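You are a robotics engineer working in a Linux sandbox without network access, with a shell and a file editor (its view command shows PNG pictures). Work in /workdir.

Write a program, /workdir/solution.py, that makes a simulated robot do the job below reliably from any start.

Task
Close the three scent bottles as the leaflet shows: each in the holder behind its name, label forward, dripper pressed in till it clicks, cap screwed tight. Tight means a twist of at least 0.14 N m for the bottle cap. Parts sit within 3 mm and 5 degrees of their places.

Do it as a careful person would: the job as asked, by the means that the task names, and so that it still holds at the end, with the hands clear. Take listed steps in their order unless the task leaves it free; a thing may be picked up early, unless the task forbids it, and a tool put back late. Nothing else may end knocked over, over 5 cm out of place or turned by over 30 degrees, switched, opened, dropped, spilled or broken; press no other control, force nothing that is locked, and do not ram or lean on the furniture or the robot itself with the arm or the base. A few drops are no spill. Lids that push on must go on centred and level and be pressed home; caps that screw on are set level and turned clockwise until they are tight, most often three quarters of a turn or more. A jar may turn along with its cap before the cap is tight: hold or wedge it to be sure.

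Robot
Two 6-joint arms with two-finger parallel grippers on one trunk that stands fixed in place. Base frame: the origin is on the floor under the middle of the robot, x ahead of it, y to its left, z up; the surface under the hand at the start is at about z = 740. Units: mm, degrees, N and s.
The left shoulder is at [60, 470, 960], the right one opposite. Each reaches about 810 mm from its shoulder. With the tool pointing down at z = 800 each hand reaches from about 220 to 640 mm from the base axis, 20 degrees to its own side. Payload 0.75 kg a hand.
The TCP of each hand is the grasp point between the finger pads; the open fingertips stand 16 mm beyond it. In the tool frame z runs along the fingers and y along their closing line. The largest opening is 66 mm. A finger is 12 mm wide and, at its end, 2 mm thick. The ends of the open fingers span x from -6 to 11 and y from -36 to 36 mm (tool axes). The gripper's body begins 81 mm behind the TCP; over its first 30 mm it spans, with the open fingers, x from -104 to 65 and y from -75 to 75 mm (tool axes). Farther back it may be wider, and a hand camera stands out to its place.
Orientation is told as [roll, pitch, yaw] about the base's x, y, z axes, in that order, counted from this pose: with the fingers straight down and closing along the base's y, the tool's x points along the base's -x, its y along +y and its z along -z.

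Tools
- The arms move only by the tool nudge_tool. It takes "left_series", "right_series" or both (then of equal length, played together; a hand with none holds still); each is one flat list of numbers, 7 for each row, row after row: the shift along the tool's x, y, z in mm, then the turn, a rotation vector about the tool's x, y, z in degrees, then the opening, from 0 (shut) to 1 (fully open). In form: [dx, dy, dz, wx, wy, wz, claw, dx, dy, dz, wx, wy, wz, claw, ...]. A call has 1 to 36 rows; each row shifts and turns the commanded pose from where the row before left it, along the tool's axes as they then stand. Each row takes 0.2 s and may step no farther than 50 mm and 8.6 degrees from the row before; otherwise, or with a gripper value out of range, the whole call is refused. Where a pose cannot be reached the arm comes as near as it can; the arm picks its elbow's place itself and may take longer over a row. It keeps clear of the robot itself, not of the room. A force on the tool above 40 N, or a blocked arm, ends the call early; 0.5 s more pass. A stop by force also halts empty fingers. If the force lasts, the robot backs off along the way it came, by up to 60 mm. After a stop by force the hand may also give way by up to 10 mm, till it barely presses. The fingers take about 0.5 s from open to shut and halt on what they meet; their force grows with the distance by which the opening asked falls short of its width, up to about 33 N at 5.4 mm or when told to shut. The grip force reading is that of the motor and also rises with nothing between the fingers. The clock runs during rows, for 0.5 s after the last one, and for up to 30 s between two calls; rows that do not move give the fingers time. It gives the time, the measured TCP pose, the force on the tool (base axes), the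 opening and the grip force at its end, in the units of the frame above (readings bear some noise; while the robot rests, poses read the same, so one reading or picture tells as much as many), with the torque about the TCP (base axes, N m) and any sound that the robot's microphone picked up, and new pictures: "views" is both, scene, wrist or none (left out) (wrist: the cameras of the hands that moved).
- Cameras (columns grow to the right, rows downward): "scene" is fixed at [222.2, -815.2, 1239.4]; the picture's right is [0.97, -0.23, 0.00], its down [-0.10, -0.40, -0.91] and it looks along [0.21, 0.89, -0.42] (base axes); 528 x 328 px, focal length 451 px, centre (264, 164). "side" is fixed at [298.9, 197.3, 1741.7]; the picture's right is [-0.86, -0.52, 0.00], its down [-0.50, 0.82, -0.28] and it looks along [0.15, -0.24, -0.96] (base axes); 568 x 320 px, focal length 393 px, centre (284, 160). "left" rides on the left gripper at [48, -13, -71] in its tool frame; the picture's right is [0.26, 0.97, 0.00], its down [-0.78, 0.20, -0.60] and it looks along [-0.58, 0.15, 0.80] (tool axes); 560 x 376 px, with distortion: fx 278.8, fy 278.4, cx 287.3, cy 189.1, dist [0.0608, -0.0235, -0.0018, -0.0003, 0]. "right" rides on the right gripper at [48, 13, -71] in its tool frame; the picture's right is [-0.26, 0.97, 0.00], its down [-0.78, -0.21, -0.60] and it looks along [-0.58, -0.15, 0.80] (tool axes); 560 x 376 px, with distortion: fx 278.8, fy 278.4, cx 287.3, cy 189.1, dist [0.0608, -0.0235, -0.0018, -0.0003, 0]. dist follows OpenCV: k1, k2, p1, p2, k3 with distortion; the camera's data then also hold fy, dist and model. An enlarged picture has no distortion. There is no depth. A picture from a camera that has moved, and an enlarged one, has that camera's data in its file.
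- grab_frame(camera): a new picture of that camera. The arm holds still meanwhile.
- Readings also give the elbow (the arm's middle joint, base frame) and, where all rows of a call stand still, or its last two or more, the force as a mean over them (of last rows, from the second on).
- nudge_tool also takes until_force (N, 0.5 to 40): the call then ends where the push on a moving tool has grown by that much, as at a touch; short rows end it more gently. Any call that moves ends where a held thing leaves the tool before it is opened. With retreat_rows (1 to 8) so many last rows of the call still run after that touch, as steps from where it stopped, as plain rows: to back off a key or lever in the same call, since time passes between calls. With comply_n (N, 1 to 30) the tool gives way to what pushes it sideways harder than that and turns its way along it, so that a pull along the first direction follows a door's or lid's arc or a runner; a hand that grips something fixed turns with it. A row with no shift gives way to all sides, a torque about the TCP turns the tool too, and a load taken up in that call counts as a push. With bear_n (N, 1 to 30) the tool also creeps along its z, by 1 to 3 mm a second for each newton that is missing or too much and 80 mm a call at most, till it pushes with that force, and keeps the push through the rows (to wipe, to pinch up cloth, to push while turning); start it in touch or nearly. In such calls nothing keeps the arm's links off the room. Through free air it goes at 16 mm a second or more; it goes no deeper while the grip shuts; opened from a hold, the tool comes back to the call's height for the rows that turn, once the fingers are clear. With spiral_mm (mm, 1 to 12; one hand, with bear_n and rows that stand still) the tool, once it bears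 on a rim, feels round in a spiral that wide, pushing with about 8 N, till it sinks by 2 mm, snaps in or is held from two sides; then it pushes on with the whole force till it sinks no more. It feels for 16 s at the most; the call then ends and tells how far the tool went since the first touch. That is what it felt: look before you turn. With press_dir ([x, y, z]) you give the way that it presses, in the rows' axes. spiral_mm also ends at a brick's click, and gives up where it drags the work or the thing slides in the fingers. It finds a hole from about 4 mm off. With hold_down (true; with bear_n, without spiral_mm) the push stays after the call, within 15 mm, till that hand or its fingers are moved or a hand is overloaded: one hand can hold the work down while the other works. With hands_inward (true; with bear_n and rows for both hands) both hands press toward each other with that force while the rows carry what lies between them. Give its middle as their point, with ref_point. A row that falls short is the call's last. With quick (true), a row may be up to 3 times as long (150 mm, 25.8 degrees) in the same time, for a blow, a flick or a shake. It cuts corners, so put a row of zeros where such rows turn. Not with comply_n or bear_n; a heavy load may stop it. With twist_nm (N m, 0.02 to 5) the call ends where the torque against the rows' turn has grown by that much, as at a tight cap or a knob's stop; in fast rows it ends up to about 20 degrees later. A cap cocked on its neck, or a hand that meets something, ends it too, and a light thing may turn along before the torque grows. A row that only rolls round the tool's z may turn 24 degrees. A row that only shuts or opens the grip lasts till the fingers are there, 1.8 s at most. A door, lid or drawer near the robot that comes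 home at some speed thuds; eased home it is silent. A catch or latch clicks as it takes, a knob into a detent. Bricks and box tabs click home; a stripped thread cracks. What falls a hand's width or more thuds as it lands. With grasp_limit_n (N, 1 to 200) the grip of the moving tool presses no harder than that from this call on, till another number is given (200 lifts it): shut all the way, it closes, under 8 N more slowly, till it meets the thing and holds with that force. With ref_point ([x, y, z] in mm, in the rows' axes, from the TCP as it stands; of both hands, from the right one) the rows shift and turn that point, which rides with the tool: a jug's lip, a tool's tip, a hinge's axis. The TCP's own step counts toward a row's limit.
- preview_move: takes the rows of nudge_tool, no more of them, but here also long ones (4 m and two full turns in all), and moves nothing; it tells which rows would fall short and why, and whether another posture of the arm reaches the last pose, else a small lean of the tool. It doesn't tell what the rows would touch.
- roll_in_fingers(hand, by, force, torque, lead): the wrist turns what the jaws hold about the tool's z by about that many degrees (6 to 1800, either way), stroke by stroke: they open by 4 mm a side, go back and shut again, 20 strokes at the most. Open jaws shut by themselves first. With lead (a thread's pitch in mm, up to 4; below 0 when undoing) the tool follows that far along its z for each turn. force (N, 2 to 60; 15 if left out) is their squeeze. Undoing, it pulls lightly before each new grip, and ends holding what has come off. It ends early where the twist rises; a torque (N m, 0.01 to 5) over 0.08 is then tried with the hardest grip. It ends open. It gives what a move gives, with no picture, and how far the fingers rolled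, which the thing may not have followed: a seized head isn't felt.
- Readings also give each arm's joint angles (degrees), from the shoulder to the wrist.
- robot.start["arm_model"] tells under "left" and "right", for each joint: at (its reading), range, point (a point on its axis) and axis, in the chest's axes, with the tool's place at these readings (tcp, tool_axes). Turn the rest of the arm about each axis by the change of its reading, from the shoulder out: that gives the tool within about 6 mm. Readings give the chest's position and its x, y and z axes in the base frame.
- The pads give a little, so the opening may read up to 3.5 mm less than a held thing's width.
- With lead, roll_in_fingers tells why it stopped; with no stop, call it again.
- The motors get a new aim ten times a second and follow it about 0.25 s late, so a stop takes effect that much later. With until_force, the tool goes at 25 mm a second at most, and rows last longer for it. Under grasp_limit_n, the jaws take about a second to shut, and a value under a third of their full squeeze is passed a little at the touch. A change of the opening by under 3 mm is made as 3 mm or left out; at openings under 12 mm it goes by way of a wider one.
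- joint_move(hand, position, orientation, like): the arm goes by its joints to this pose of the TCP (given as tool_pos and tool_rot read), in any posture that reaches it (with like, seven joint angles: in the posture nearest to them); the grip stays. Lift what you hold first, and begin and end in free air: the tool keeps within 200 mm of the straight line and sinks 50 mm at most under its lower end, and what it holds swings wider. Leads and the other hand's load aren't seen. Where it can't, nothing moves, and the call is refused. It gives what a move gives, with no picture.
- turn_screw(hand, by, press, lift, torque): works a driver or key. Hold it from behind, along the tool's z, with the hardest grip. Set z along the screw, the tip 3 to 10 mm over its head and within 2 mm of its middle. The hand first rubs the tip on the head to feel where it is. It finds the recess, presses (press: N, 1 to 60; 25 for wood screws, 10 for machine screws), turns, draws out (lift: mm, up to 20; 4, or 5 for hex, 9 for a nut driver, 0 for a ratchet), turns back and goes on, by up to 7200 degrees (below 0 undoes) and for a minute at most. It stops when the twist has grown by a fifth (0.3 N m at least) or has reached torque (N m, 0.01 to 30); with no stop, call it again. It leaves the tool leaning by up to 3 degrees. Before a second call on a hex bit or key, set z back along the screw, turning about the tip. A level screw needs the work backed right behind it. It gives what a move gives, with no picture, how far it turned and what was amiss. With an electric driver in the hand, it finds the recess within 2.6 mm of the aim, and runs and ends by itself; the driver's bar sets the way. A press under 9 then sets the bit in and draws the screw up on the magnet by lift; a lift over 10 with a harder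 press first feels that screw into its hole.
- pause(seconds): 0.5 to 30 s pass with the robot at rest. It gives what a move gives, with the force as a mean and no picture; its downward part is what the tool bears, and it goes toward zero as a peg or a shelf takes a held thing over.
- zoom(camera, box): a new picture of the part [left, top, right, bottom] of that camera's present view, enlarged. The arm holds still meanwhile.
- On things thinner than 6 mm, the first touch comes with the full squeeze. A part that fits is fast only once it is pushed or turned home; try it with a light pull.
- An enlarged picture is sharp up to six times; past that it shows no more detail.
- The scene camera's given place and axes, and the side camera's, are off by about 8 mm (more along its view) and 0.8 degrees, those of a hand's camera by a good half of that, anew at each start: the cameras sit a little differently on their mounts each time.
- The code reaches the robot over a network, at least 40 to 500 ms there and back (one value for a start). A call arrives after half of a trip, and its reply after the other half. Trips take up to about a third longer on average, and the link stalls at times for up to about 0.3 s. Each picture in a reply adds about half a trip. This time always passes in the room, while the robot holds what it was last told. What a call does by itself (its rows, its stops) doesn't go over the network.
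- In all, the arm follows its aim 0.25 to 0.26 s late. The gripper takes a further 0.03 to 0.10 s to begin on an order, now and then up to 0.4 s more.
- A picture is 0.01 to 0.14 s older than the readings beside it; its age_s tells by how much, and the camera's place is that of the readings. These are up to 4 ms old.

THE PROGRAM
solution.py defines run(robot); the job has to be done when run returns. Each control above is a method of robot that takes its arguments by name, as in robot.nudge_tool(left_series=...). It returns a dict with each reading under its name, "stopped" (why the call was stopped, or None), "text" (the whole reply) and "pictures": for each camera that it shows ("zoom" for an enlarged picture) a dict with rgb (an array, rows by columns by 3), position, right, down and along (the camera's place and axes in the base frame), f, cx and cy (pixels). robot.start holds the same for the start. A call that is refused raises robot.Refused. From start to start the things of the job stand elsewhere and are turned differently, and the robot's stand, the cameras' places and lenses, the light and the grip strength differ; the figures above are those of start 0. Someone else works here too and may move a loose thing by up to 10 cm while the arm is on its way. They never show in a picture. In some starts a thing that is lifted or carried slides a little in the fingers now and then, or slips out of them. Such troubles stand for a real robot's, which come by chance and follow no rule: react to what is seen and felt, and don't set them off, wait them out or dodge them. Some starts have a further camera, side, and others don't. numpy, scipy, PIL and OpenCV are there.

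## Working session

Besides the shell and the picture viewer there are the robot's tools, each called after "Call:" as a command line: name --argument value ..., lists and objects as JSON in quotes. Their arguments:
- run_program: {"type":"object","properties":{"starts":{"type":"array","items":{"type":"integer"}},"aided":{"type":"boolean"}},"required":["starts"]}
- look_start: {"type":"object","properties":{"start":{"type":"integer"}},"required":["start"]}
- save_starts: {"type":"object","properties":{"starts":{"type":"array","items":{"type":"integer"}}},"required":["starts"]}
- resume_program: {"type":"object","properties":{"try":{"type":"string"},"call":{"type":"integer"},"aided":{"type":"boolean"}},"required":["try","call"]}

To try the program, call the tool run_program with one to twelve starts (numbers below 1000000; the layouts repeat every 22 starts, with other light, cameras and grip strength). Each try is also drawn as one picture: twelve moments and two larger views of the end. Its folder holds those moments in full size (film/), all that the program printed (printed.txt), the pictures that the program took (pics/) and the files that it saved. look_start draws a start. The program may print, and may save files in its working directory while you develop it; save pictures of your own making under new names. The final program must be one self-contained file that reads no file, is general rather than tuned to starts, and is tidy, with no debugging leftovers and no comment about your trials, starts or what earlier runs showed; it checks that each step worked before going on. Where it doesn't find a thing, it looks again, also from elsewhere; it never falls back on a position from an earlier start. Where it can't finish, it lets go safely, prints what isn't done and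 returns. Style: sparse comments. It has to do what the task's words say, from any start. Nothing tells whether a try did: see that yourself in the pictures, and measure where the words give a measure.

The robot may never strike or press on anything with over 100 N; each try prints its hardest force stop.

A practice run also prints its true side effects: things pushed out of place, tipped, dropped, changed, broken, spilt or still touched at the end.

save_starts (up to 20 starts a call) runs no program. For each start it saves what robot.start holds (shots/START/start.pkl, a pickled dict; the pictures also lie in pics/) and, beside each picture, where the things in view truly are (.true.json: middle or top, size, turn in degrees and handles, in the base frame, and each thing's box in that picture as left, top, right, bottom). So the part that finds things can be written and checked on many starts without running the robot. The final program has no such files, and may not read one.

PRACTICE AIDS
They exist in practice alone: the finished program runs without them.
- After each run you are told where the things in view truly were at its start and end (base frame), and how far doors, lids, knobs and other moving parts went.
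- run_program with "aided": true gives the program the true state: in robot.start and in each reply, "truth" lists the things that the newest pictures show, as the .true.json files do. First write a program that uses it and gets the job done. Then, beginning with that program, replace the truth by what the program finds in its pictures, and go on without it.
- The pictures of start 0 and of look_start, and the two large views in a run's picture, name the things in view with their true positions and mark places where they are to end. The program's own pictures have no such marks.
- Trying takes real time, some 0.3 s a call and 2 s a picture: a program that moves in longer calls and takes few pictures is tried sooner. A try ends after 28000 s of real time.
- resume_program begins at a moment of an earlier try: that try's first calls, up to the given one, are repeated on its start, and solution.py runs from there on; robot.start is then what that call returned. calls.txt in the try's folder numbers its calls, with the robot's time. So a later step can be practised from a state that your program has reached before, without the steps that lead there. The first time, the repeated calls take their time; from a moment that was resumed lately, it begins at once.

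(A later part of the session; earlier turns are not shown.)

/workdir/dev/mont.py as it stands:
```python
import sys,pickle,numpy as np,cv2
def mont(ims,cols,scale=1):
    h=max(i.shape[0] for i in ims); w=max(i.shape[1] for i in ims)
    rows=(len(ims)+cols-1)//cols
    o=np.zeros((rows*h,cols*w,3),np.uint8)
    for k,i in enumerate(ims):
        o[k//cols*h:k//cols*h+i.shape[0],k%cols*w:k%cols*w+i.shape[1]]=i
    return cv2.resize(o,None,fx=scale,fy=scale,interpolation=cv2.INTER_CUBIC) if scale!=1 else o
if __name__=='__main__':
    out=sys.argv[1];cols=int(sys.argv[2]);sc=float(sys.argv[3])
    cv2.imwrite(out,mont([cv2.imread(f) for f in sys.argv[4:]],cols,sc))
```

View /workdir/dev/m.png

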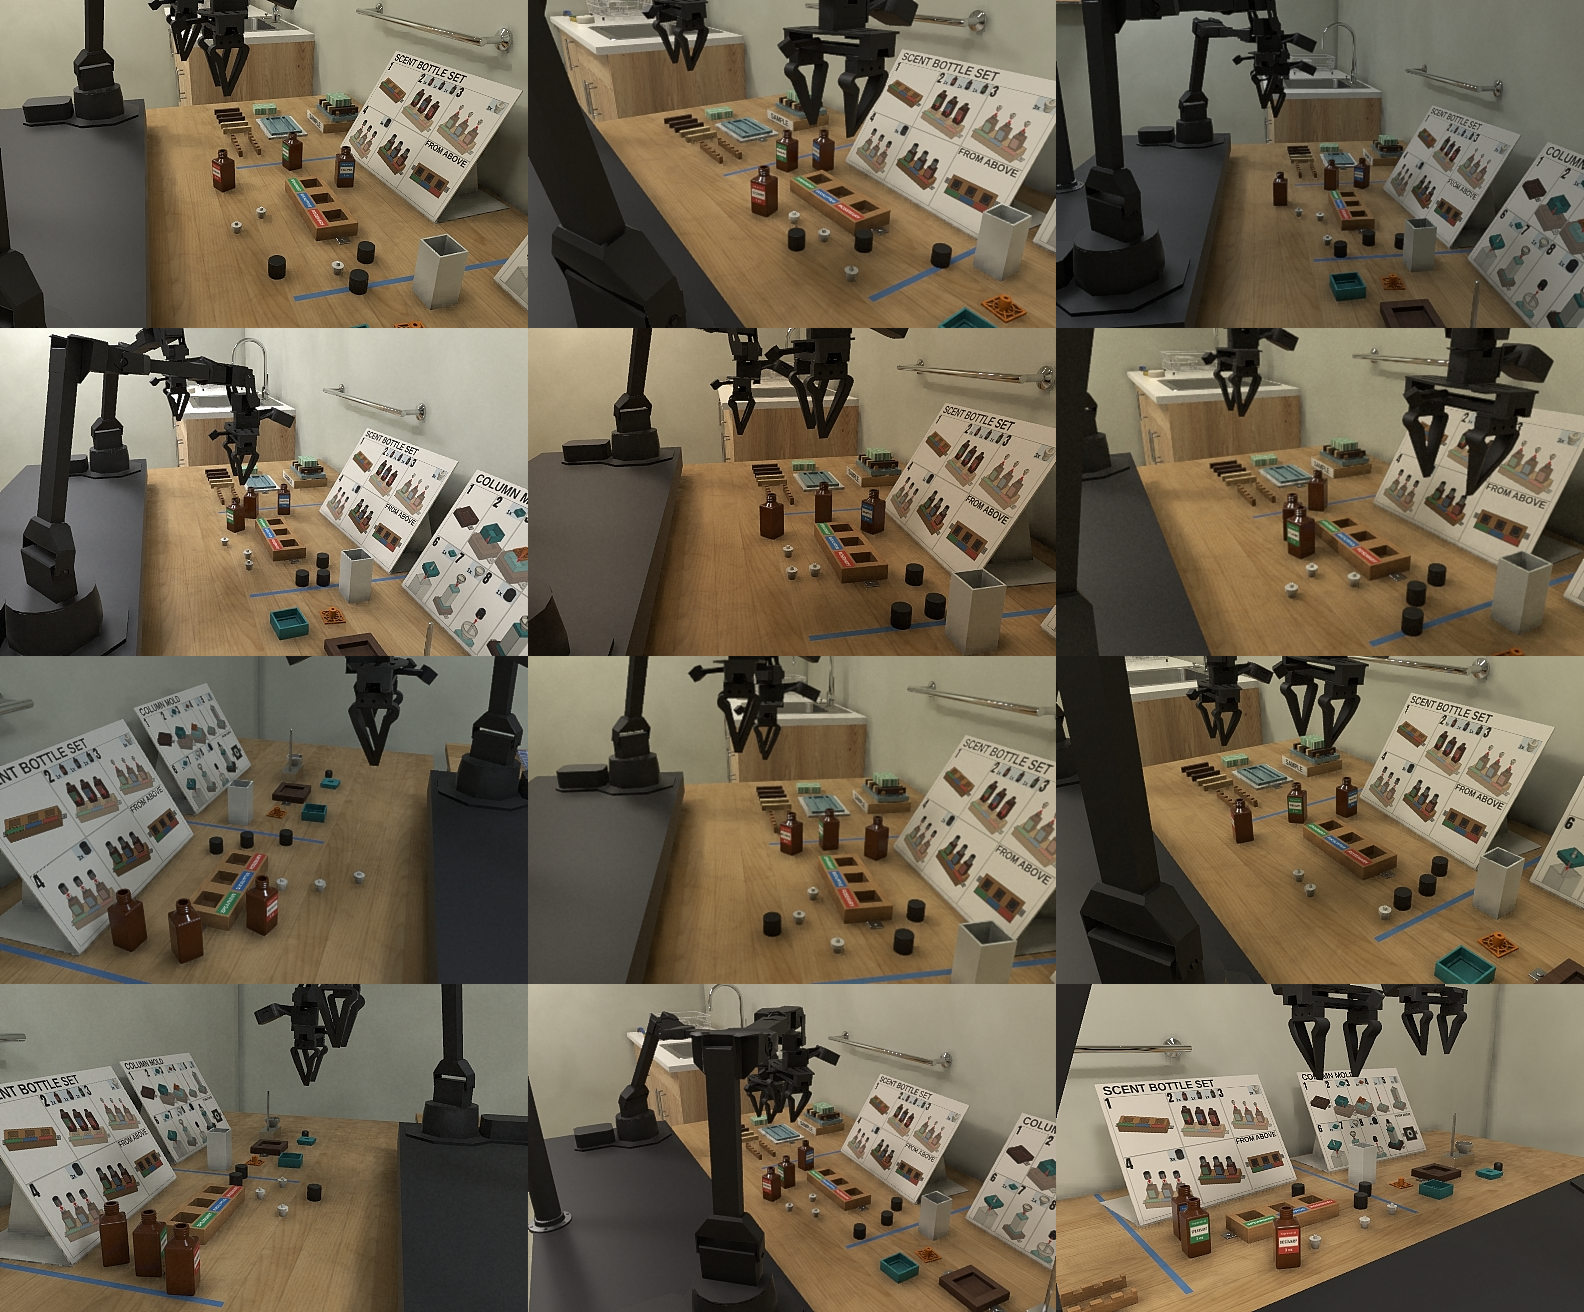

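```bash
cd /workdir; cat > solution.py <<'E'
import numpy as np
def run(robot):
    for cam,box in [("scene",[345,45,525,225]),("scene",[375,50,455,130]),("scene",[410,70,520,160]),("scene",[345,105,445,195]),("scene",[400,135,490,225]),("scene",[275,165,375,250]),("scene",[320,235,390,300]),("scene",[200,140,290,240]),("side",[10,0,210,220]),("side",[200,100,300,200]),("left",[260,90,350,160]),("left",[150,160,270,230]),("left",[135,45,185,90]),("right",[240,60,300,110])]:
        r=robot.zoom(camera=cam,box=box)
        p=r["pictures"]["zoom"]
        print(cam,box,p["rgb"].shape,{k:v for k,v in p.items() if k!="rgb"})
    print(r["text"])
    print([m for m in dir(robot) if not m.startswith("_")])
E
```

```text
(no output)
```

Call:
run_program --starts '[0]'

```text
start 0: the program ran to its end; ended at 3 s after 14 calls; force stops 0; side effects: none; picture: runs/002_start0/film.png
truly, at the start (base frame, mm): spearmint scent bottle middle [539.0, 193.0, 788.0], turned -77.0 degrees; eucalyptus scent bottle middle [631.0, 71.0, 788.0], turned -12.0 degrees; rosemary scent bottle middle [351.0, 125.0, 788.0], turned -63.0 degrees; dripper middle [405.0, -26.0, 752.0], turned -77.0 degrees; bottle cap middle [388.0, -213.0, 755.0], turned 76.0 degrees; dripper middle [344.0, -68.0, 752.0], turned 115.0 degrees; bottle cap middle [554.0, -212.0, 755.0], turned 72.0 degrees; dripper middle [489.0, -237.0, 752.0], turned 102.0 degrees; bottle cap middle [507.0, -283.0, 755.0], turned 104.0 degrees; foot cup middle [448.0, -410.0, 752.0], turned -86.0 degrees; square tube middle [618.0, -330.0, 790.0], turned -87.0 degrees
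truly, at the end (base frame, mm): spearmint scent bottle middle [539.0, 193.0, 788.0], turned -77.0 degrees; eucalyptus scent bottle middle [631.0, 71.0, 788.0], turned -12.0 degrees; rosemary scent bottle middle [351.0, 125.0, 788.0], turned -63.0 degrees; dripper middle [405.0, -26.0, 752.0], turned -77.0 degrees; bottle cap middle [388.0, -213.0, 755.0], turned 76.0 degrees; dripper middle [344.0, -68.0, 752.0], turned 115.0 degrees; bottle cap middle [554.0, -212.0, 755.0], turned 72.0 degrees; dripper middle [489.0, -237.0, 752.0], turned 102.0 degrees; bottle cap middle [507.0, -283.0, 755.0], turned 104.0 degrees; foot cup middle [448.0, -410.0, 752.0], turned -86.0 degrees; square tube middle [618.0, -330.0, 790.0], turned -87.0 degrees
28, 528, 3) {'position': array([ 222.2, -815.2, 1239.4]), 'right': array([ 0.9732, -0.23  ,  0.    ]), 'down': array([-0.0957, -0.4049, -0.9093]), 'along': array([ 0.2091,  0.885 , -0.416 ]), 'f': 1738.7, 'cx': 28.6, 'cy': -3.9, 'age_s': 0.023}
scene [320, 235, 390, 300] (328, 528, 3) {'position': array([ 222.2, -815.2, 1239.4]), 'right': array([ 0.9732, -0.23  ,  0.    ]), 'down': array([-0.0957, -0.4049, -0.9093]), 'along': array([ 0.2091,  0.885 , -0.416 ]), 'f': 2273.7, 'cx': -195.2, 'cy': -358.3, 'age_s': 0.043}
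scene [200, 140, 290, 240] (328, 528, 3) {'position': array([ 222.2, -815.2, 1239.4]), 'right': array([ 0.9732, -0.23  ,  0.    ]), 'down': array([-0.0957, -0.4049, -0.9093]), 'along': array([ 0.2091,  0.885 , -0.416 ]), 'f': 1477.9, 'cx': 326.3, 'cy': 78.7, 'age_s': 0.019}
side [10, 0, 210, 220] (320, 568, 3) {'position': array([ 298.9,  197.3, 1741.7]), 'right': array([-0.8555, -0.5178,  0.    ]), 'down': array([-0.4966,  0.8206, -0.2827]), 'along': array([ 0.1464, -0.2419, -0.9592]), 'f': 572.2, 'cx': 413.1, 'cy': 232.7, 'age_s': 0.022}
side [200, 100, 300, 200] (320, 568, 3) {'position': array([ 298.9,  197.3, 1741.7]), 'right': array([-0.8555, -0.5178,  0.    ]), 'down': array([-0.4966,  0.8206, -0.2827]), 'along': array([ 0.1464, -0.2419, -0.9592]), 'f': 1258.8, 'cx': 392.8, 'cy': 192.0, 'age_s': 0.019}
left [260, 90, 350, 160] (375, 560, 3) {'position': array([ 232.9,   59.8, 1146.9]), 'right': array([-0.2558,  0.9667,  0.0127]), 'down': array([0.7783, 0.198 , 0.596 ]), 'along': array([ 0.5735,  0.1624, -0.803 ]), 'f': 1509.9, 'cx': 184.7, 'cy': 532.5, 'age_s': 0.032}
left [150, 160, 270, 230] (375, 560, 3) {'position': array([ 232.9,   59.8, 1146.9]), 'right': array([-0.2558,  0.9667,  0.0128]), 'down': array([0.7783, 0.198 , 0.596 ]), 'along': array([ 0.5735,  0.1624, -0.803 ]), 'f': 1320.6, 'cx': 641.8, 'cy': 159.6, 'age_s': 0.039}
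left [135, 45, 185, 90] (375, 560, 3) {'position': array([ 232.9,   59.8, 1146.9]), 'right': array([-0.2558,  0.9667,  0.0129]), 'down': array([0.7783, 0.198 , 0.596 ]), 'along': array([ 0.5735,  0.1625, -0.803 ]), 'f': 2370.1, 'cx': 1338.2, 'cy': 1198.6, 'age_s': 0.022}
right [240, 60, 300, 110] (375, 560, 3) {'position': array([ 268. , -145.9, 1142.5]), 'right': array([ 0.2548,  0.9669, -0.0075]), 'down': array([ 0.7774, -0.2002,  0.5962]), 'along': array([ 0.575 , -0.1578, -0.8028]), 'f': 2140.6, 'cx': 411.6, 'cy': 978.5, 'age_s': 0.02}
7.68 times; it has an f, cx and cy of its own
['Refused', 'start']
```

```bash
cd /workdir; ls -R runs/002_start0 | head -70; cat runs/002_start0/calls.txt; python3 dev/mont.py dev/m.png 3 1 $(ls runs/002_start0/pics/*zoom*.png | head -6);  python3 dev/mont.py dev/m2.png 3 1 $(ls runs/002_start0/pics/*zoom*.png | tail -8)
```

```text
runs/002_start0:
calls.txt
film
film.png
pics
printed.txt
solution.py

runs/002_start0/film:
00_0s.png
01_0s.png
02_0s.png
03_0s.png
04_0s.png
05_0s.png
06_3s.png
07_3s.png
08_3s.png
09_3s.png
10_3s.png
11_3s.png

runs/002_start0/pics:
000_left.json
000_left.png
000_right.json
000_right.png
000_scene.json
000_scene.png
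000_side.json
000_side.png
001_zoom.json
001_zoom.png
002_zoom.json
002_zoom.png
003_zoom.json
003_zoom.png
004_zoom.json
004_zoom.png
005_zoom.json
005_zoom.png
006_zoom.json
006_zoom.png
007_zoom.json
007_zoom.png
008_zoom.json
008_zoom.png
009_zoom.json
009_zoom.png
010_zoom.json
010_zoom.png
011_zoom.json
011_zoom.png
012_zoom.json
012_zoom.png
013_zoom.json
013_zoom.png
014_zoom.json
014_zoom.png
1 0.1 s zoom
2 0.4 s zoom
3 0.6 s zoom
4 0.8 s zoom
5 1.0 s zoom
6 1.2 s zoom
7 1.4 s zoom
8 1.6 s zoom
9 1.8 s zoom
10 2.1 s zoom
11 2.3 s zoom
12 2.5 s zoom
13 2.8 s zoom
14 3.0 s zoom
```

View /workdir/dev/m.png

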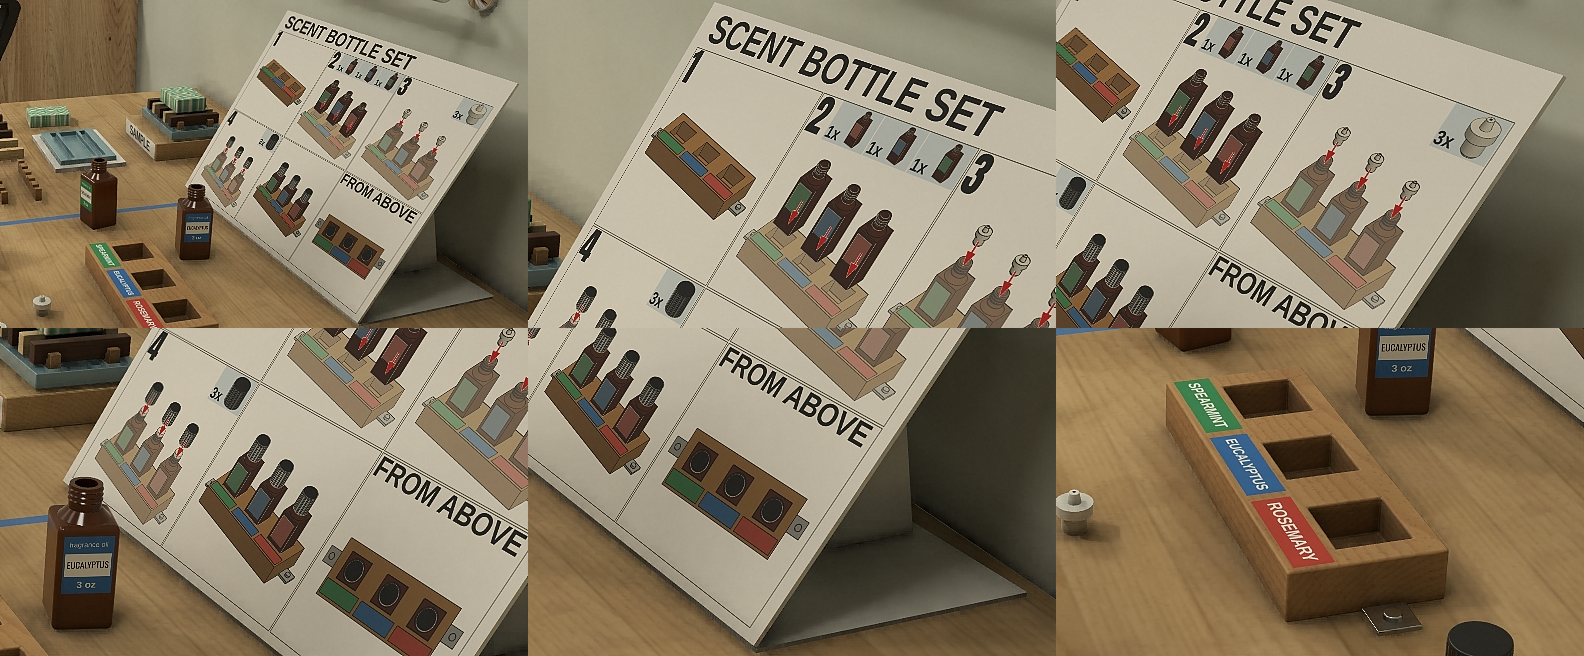

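View /workdir/dev/m2.png

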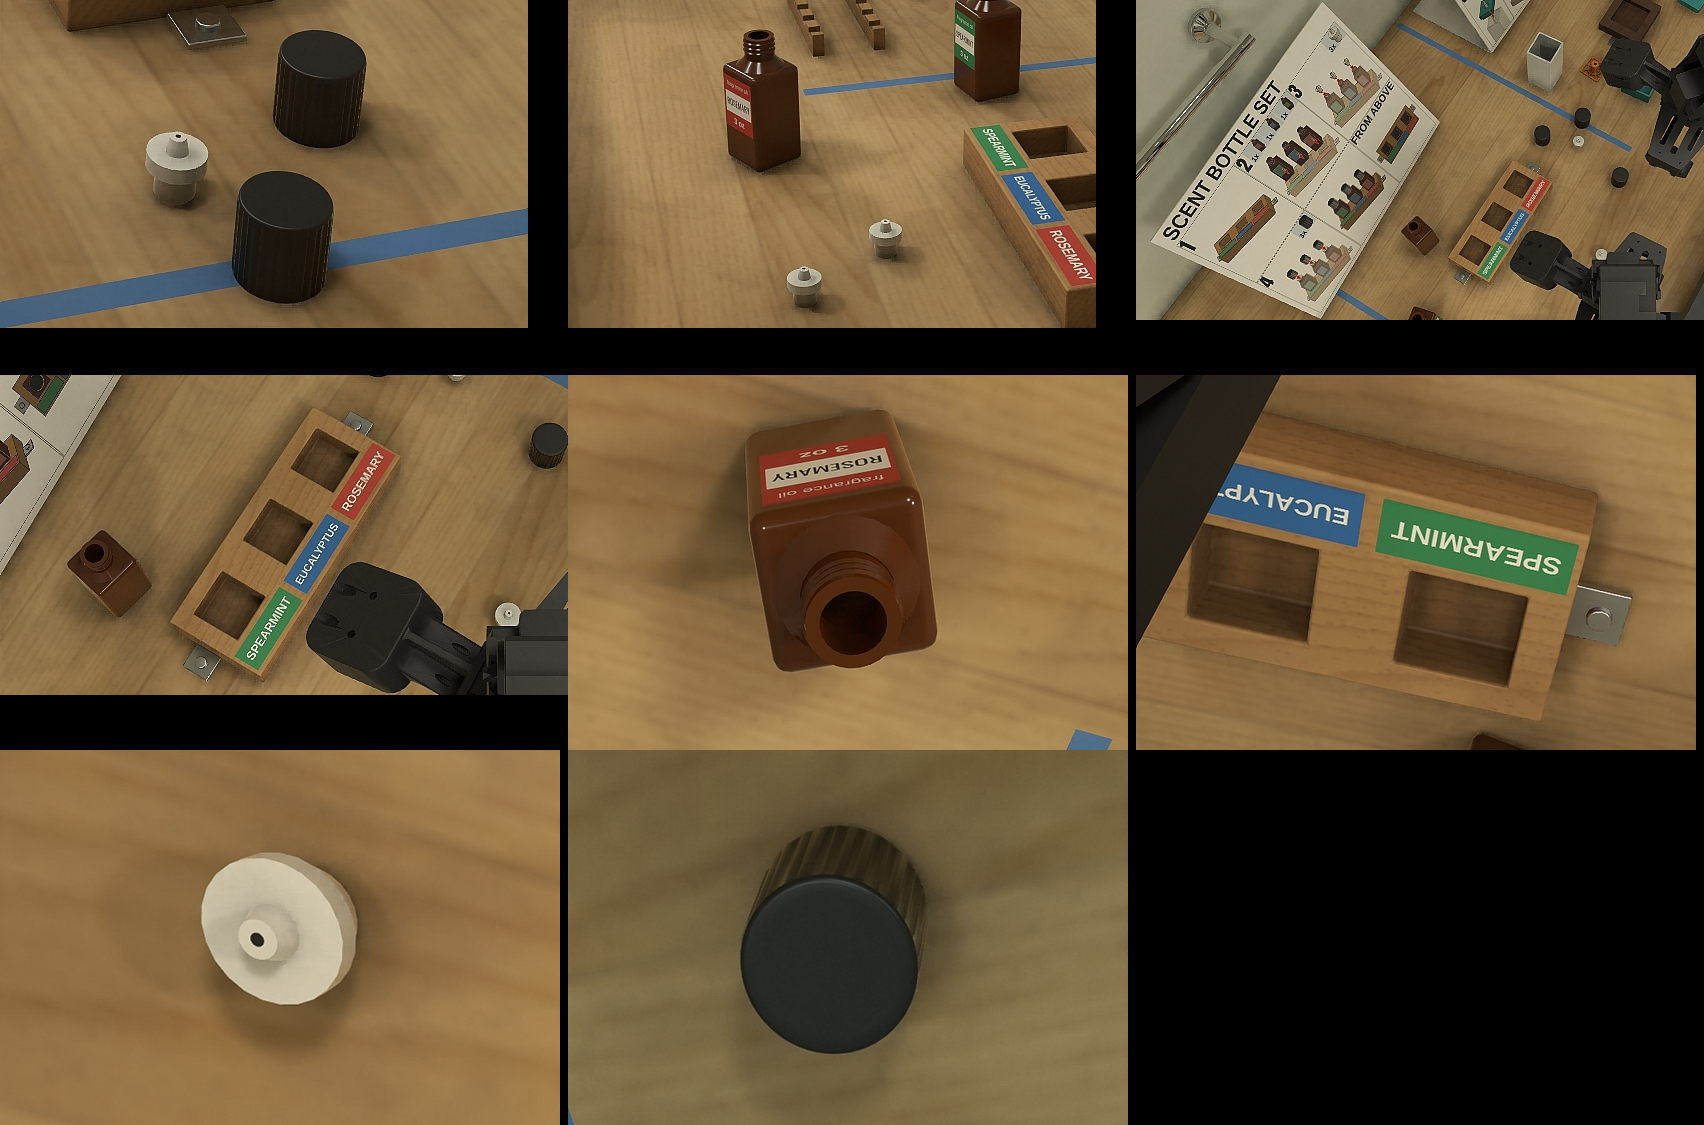

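```bash
cd /workdir; cat > dev/hold0.py <<'E'
import pickle,numpy as np,cv2,json
def ray(p,u,v):
    if 'dist' in p:
        K=np.array([[p['f'],0,p['cx']],[0,p['fy'],p['cy']],[0,0,1]])
        x,y=cv2.undistortPoints(np.array([[[u,v]]],float),K,p['dist'])[0,0]
    else: x,y=(u-p['cx'])/p['f'],(v-p['cy'])/p['f']
    return x*p['right']+y*p['down']+p['along']
def hit(p,u,v,z):
    d=ray(p,u,v); return p['position']+d*(z-p['position'][2])/d[2]
def ortho(p,z,x0=250,x1=750,y0=-450,y1=300,s=1.0):
    ys=np.arange(y1,y0,-1/s); xs=np.arange(x1,x0,-1/s)
    X,Y=np.meshgrid(xs,ys,indexing='ij')
    P=np.stack([X,Y,np.full_like(X,z)],-1)-p['position']
    a=P@p['along']; x=P@p['right']/a; y=P@p['down']/a
    if 'dist' in p:
        k1,k2,p1,p2,_=p['dist']; r2=x*x+y*y; g=1+k1*r2+k2*r2*r2
        g[r2>2.2]=1e3
        x,y=x*g+2*p1*x*y+p2*(r2+2*x*x),y*g+p1*(r2+2*y*y)+2*p2*x*y
    u=x*p['f']+p['cx']; v=y*p.get('fy',p['f'])+p['cy']
    return cv2.remap(p['rgb'],u.astype('f4'),v.astype('f4'),cv2.INTER_CUBIC)
if __name__=='__main__':
    import sys; sys.path.insert(0,'dev'); from mont import mont
    ims=[]
    for s in range(12):
        st=pickle.load(open(f'shots/{s}/start.pkl','rb'))
        im=ortho(st['pictures']['side'],768,s=0.7)[...,::-1].copy()
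        for sy in (470,-470):
            for R in (600,700): cv2.circle(im,(int((300-sy)*.7),int((750-60)*.7)),int(R*.7),(0,255,255),1)
        ims.append(im)
    cv2.imwrite('dev/m.png',mont(ims,3))
E
python3 dev/hold0.py
```

```text
(no output)
```

View /workdir/dev/m.png

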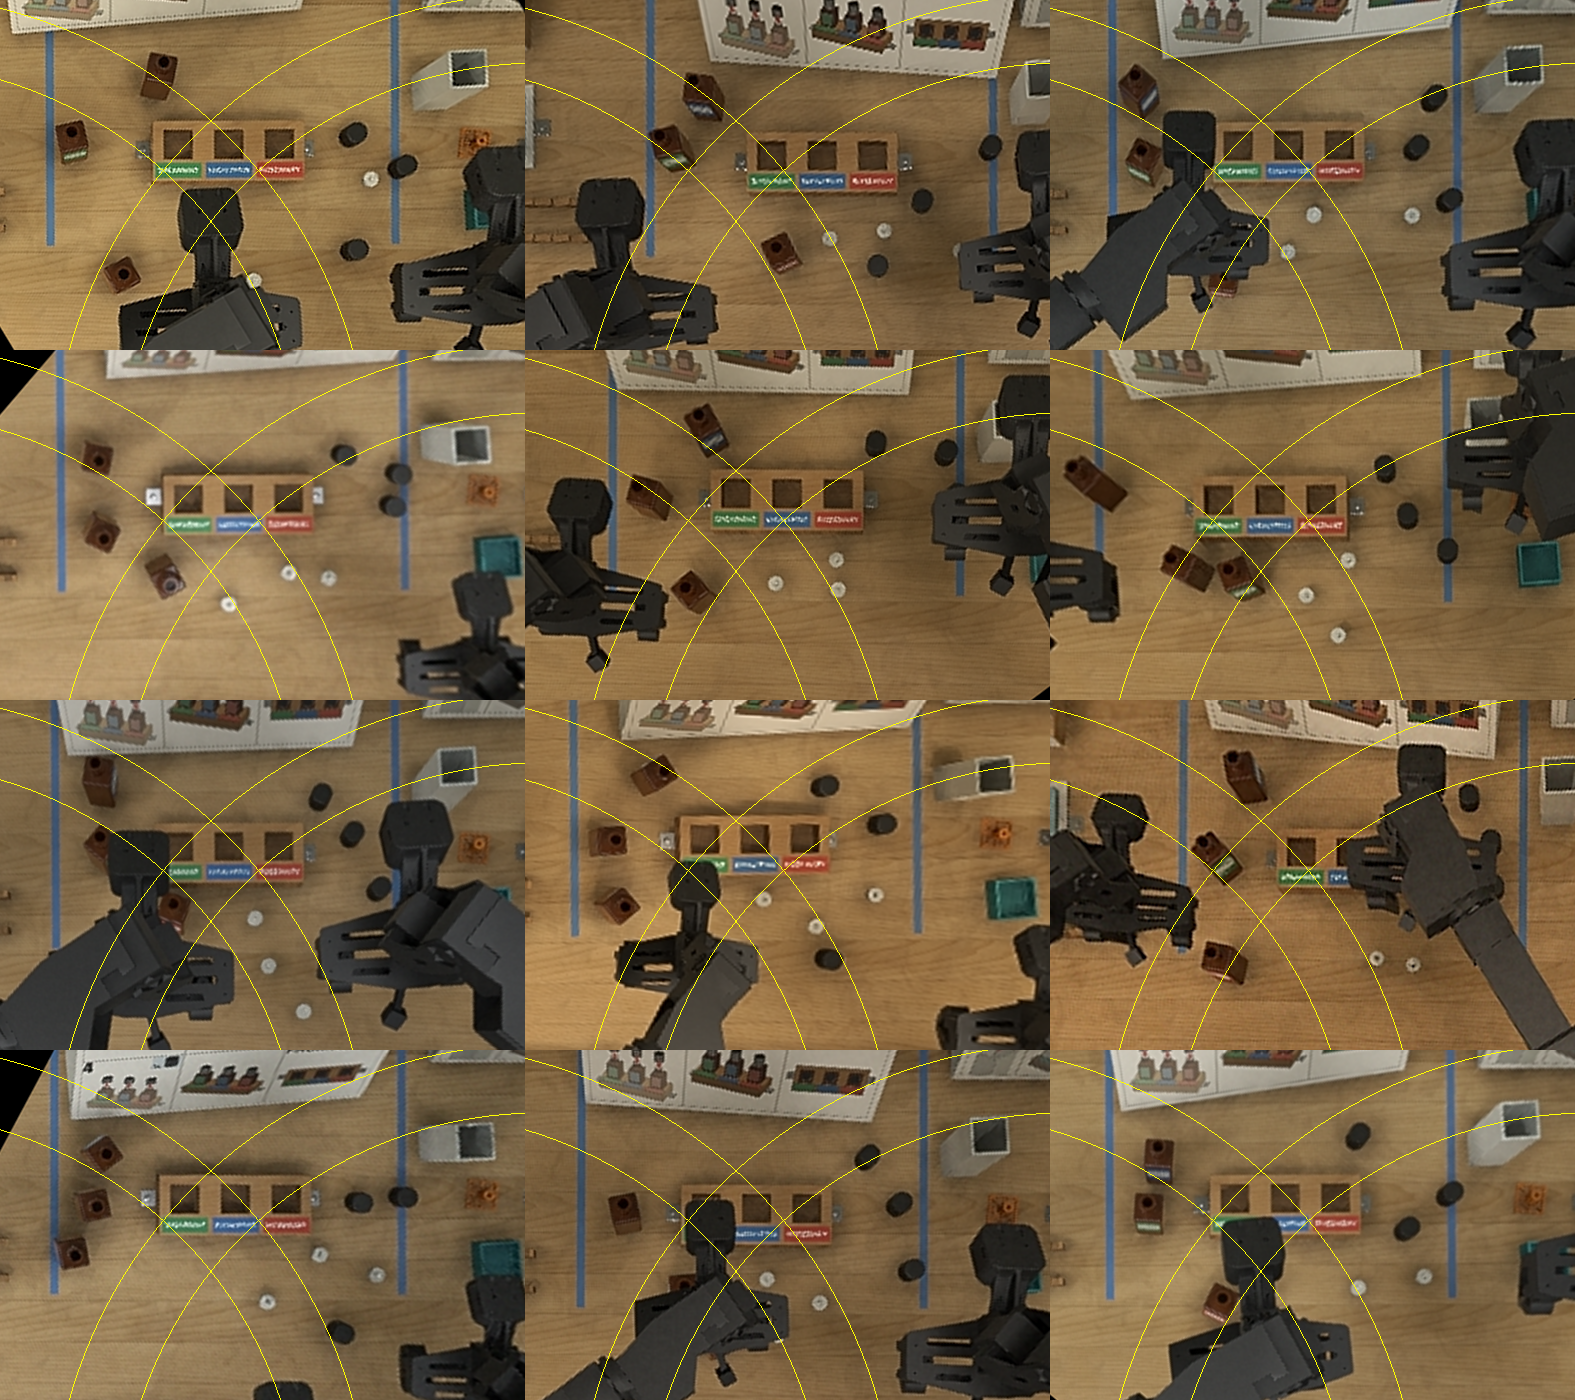

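```bash
cd /workdir
cat > dev/base0.py <<'E'
import numpy as np, pickle, cv2
from scipy.spatial.transform import Rotation as Rot
R0=np.diag([-1.,1,-1])
def ori(psi,th): return Rot.from_euler('yz',[-th,psi],degrees=True).as_matrix()@R0
def rd(r,h): return np.array(r[h+'_tool_pos'],float),Rot.from_euler('xyz',r[h+'_tool_rot'],degrees=True).as_matrix()@R0
LOG=[]
class A:
    def __init__(s,robot,h):
        s.robot=robot;s.h=h;s.p,s.R=rd(robot.start,h);s.claw=1.0;s.r=robot.start
    def go(s,p,R=None,claw=None,v=30,w=6,hold=0,**kw):
        p=np.array(p,float);R=s.R if R is None else R
        if claw is not None: s.claw=claw
        rv=Rot.from_matrix(s.R.T@R).as_rotvec()
        n=int(max(1,np.ceil(np.linalg.norm(p-s.p)/v),np.ceil(np.degrees(np.linalg.norm(rv))/w)))
        rows=[];Rk=s.R
        for k in range(n):
            rows.append([*(Rk.T@(p-s.p)/n),*np.degrees(rv/n),s.claw]);Rk=Rk@Rot.from_rotvec(rv/n).as_matrix()
        rows+=[[0]*6+[s.claw]]*hold
        for i in range(0,len(rows),36):
            s.r=s.robot.nudge_tool(**{s.h+'_series':[float(x) for r in rows[i:i+36] for x in r]},**kw)
        s.p,s.R=p,R
        mp,mR=rd(s.r,s.h)
        print(s.h,'t',s.r['time_s'],'cmd',p.round(1),'err',(mp-p).round(1),np.degrees(Rot.from_matrix(mR@R.T).as_rotvec()).round(1),'F',s.r[s.h+'_wrist_force'],s.r[s.h+'_wrist_torque'],'op',s.r[s.h+'_opening'],s.r[s.h+'_finger_force'],s.r['stopped'] or '')
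        return s.r
    def snap(s,tag='',box=None):
        r=s.robot.grab_frame(camera=s.h) if box is None else s.robot.zoom(camera=s.h,box=box)
        pic=list(r['pictures'].values())[0]
        LOG.append(dict(tag=tag,h=s.h,cmd=(s.p,s.R),r={k:v for k,v in s.r.items() if k!='pictures'},pic=pic,truth=r.get('truth')))
        return r
E
cat dev/base0.py - > solution.py <<'E'
def run(robot):
    L,Rr=A(robot,'left'),A(robot,'right')
    Rr.go([330,-380,1000],ori(0,0))
    r=robot.grab_frame(camera='left'); print(r['text'],[k for k in r])
    for p,psi,th in [([400,60,960],0,0),([440,20,900],-10,0),([420,80,920],-40,10),([380,0,900],0,20),([470,0,930],0,0),([450,100,920],-45,25),([480,60,940],-45,10),([500,150,920],-80,20),([350,-50,880],10,25),([350,200,950],-45,10),([420,-40,960],20,5),([560,150,950],-100,15),([400,60,960],0,0)]:
        L.go(p,ori(psi,th)); L.snap()
    p=L.p.copy()
    for ax in range(3):
        for d in [1,2,3,4,6,8,7,6,5,4,2,0]:
            L.go(p+d*np.eye(3)[ax])
    L.go([330,380,1000],ori(0,0))
    for p,psi,th in [([400,-100,960],0,0),([440,-60,900],10,0),([420,-120,920],40,10),([380,-40,900],0,20),([470,-40,930],0,0),([450,-140,920],45,25),([480,-100,940],45,10),([500,-190,920],80,20),([350,10,880],-10,25),([350,-240,950],45,10),([420,0,960],-20,5),([560,-190,950],100,15),([400,-100,960],0,0)]:
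        Rr.go(p,ori(psi,th)); Rr.snap()
    print(Rr.r['text'])
    pickle.dump(LOG,open('log.pkl','wb'))
E
```

```text
(no output)
```

Call:
run_program --starts '[0]' --aided true

```text
start 0: the program ran to its end; ended at 110 s after 91 calls; force stops 0; side effects: none; picture: runs/003_start0/film.png
truly, at the start (base frame, mm): spearmint scent bottle middle [539.0, 193.0, 788.0], turned -77.0 degrees; eucalyptus scent bottle middle [631.0, 71.0, 788.0], turned -12.0 degrees; rosemary scent bottle middle [351.0, 125.0, 788.0], turned -63.0 degrees; dripper middle [405.0, -26.0, 752.0], turned -77.0 degrees; bottle cap middle [388.0, -213.0, 755.0], turned 76.0 degrees; dripper middle [344.0, -68.0, 752.0], turned 115.0 degrees; bottle cap middle [554.0, -212.0, 755.0], turned 72.0 degrees; dripper middle [489.0, -237.0, 752.0], turned 102.0 degrees; bottle cap middle [507.0, -283.0, 755.0], turned 104.0 degrees; foot cup middle [448.0, -410.0, 752.0], turned -86.0 degrees; square tube middle [618.0, -330.0, 790.0], turned -87.0 degrees
truly, at the end (base frame, mm): spearmint scent bottle middle [539.0, 193.0, 788.0], turned -77.0 degrees; eucalyptus scent bottle middle [631.0, 71.0, 788.0], turned -12.0 degrees; rosemary scent bottle middle [351.0, 125.0, 788.0], turned -63.0 degrees; dripper middle [405.0, -26.0, 752.0], turned -77.0 degrees; bottle cap middle [388.0, -213.0, 755.0], turned 76.0 degrees; dripper middle [344.0, -68.0, 752.0], turned 115.0 degrees; bottle cap middle [554.0, -212.0, 755.0], turned 72.0 degrees; dripper middle [489.0, -237.0, 752.0], turned 102.0 degrees; bottle cap middle [507.0, -283.0, 755.0], turned 104.0 degrees; notched rail middle [423.0, 355.0, 750.0], turned -90.0 degrees; light slat middle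 [448.0, 478.0, 749.0], turned 0.0 degrees; notched rail middle [475.0, 355.0, 750.0], turned -90.0 degrees; light slat middle [448.0, 526.0, 749.0], turned 0.0 degrees; dark slat middle [448.0, 574.0, 749.0], turned 0.0 degrees; square tube middle [618.0, -330.0, 790.0], turned -87.0 degrees; foot cup middle [448.0, -410.0, 752.0], turned -86.0 degrees
9.3, -3.6, 1.0] [-0.05, -0.27, -0.02] op 66.0 0.0 
right t 75.1 cmd [ 400. -100.  960.] err [-2.3 -1.8  2.6] [ 0.2 -0.1 -0.1] F [-8.9, -11.1, -3.0] [0.24, -0.15, 0.0] op 66.0 0.1 
right t 76.6 cmd [440. -60. 900.] err [-2.5 -0.8  3.6] [ 0.3 -0.2 -0.3] F [-13.0, -13.3, -2.5] [0.19, -0.2, -0.01] op 66.0 0.1 
right t 78.7 cmd [ 420. -120.  920.] err [ -1.    0.1 -14.4] [-1.3  1.  -0. ] F [9.6, 10.3, -0.3] [-0.21, 0.14, 0.01] op 66.0 0.1 
right t 81.0 cmd [380. -40. 900.] err [ 0.  -1.9  2.2] [0.3 0.1 0.1] F [-5.9, -10.9, -1.1] [0.24, -0.06, 0.05] op 66.0 0.0 
right t 82.8 cmd [470. -40. 930.] err [-11.6   0.   -2.5] [-0.4 -2.4 -0.1] F [-6.9, -6.4, -1.2] [0.13, -0.26, -0.02] op 66.0 0.2 
right t 85.5 cmd [ 450. -140.  920.] err [-12.5   0.9 -16.4] [-1.2 -0.9 -0.2] F [9.2, 8.2, -1.6] [-0.22, 0.17, 0.02] op 66.0 0.1 
right t 87.0 cmd [ 480. -100.  940.] err [-11.3  -3.   -0.9] [ 0.7 -2.5  0.1] F [-10.1, -10.9, -1.4] [0.18, -0.13, 0.0] op 66.0 0.0 
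right t 89.5 cmd [ 500. -190.  920.] err [-12.6   0.8 -16.8] [-0.7 -0.5  0.1] F [12.2, 6.2, -1.2] [-0.18, 0.23, 0.08] op 66.0 0.0 
right t 93.5 cmd [350.  10. 880.] err [-7.9 -2.2 -3.7] [ 0.1 -2.5  0.4] F [-4.9, -13.7, -1.2] [0.21, -0.05, 0.15] op 66.0 0.0 
right t 96.4 cmd [ 350. -240.  950.] err [ -9.7   2.7 -14. ] [-0.2 -1.9  0. ] F [7.6, 7.5, -2.0] [0.11, -0.24, 0.03] op 66.0 0.0 
right t 99.8 cmd [420.   0. 960.] err [-11.9  -2.   -3.9] [ 0.2 -2.4  0.2] F [-5.4, -8.5, -0.4] [0.23, -0.18, 0.06] op 66.0 0.1 
right t 104.9 cmd [ 560. -190.  950.] err [-12.7  -0.1   2.8] [ 0.3 -2.4 -0.3] F [-14.9, -6.9, -3.1] [0.04, -0.22, -0.05] op 66.0 0.2 
right t 109.2 cmd [ 400. -100.  960.] err [-11.3  -1.8 -17.8] [-1.  -1.3  0.4] F [-1.9, -3.3, -4.9] [0.28, -0.14, -0.01] op 66.0 0.1 
time_s: 109.2
left_tool_pos: [296.9, 389.2, 966.4]
left_tool_rot: [-0.6, -7.2, -1.2]
left_wrist_force: [2.6, -1.9, -1.6]
left_wrist_torque: [-0.03, -0.08, 0.03]
left_opening: 66.0
left_finger_force: 0.1
left_joint angles: [20.2, -22.3, 0.0, 130.8, -2.0, 64.4, 19.7]
left_elbow: [5.0, 490.0, 1259.9]
right_tool_pos: [388.7, -101.8, 942.2]
right_tool_rot: [-1.0, -1.3, 0.4]
right_wrist_force: [-1.9, -3.3, -4.9]
right_wrist_torque: [0.28, -0.14, -0.01]
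right_opening: 66.0
right_finger_force: 0.1
right_joint angles: [48.9, 29.0, 0.0, 70.9, -1.6, 80.0, 48.7]
right_elbow: [189.9, -321.0, 1192.9]
right joints allow a turn about the tool's z of: [120.0, -220.0]
chest position: [0.1, -0.0, 959.9]
chest axes: [[1.0, 0.0, 0.0], [0.0, 1.0, 0.0], [0.0, 0.0, 1.0]]
```

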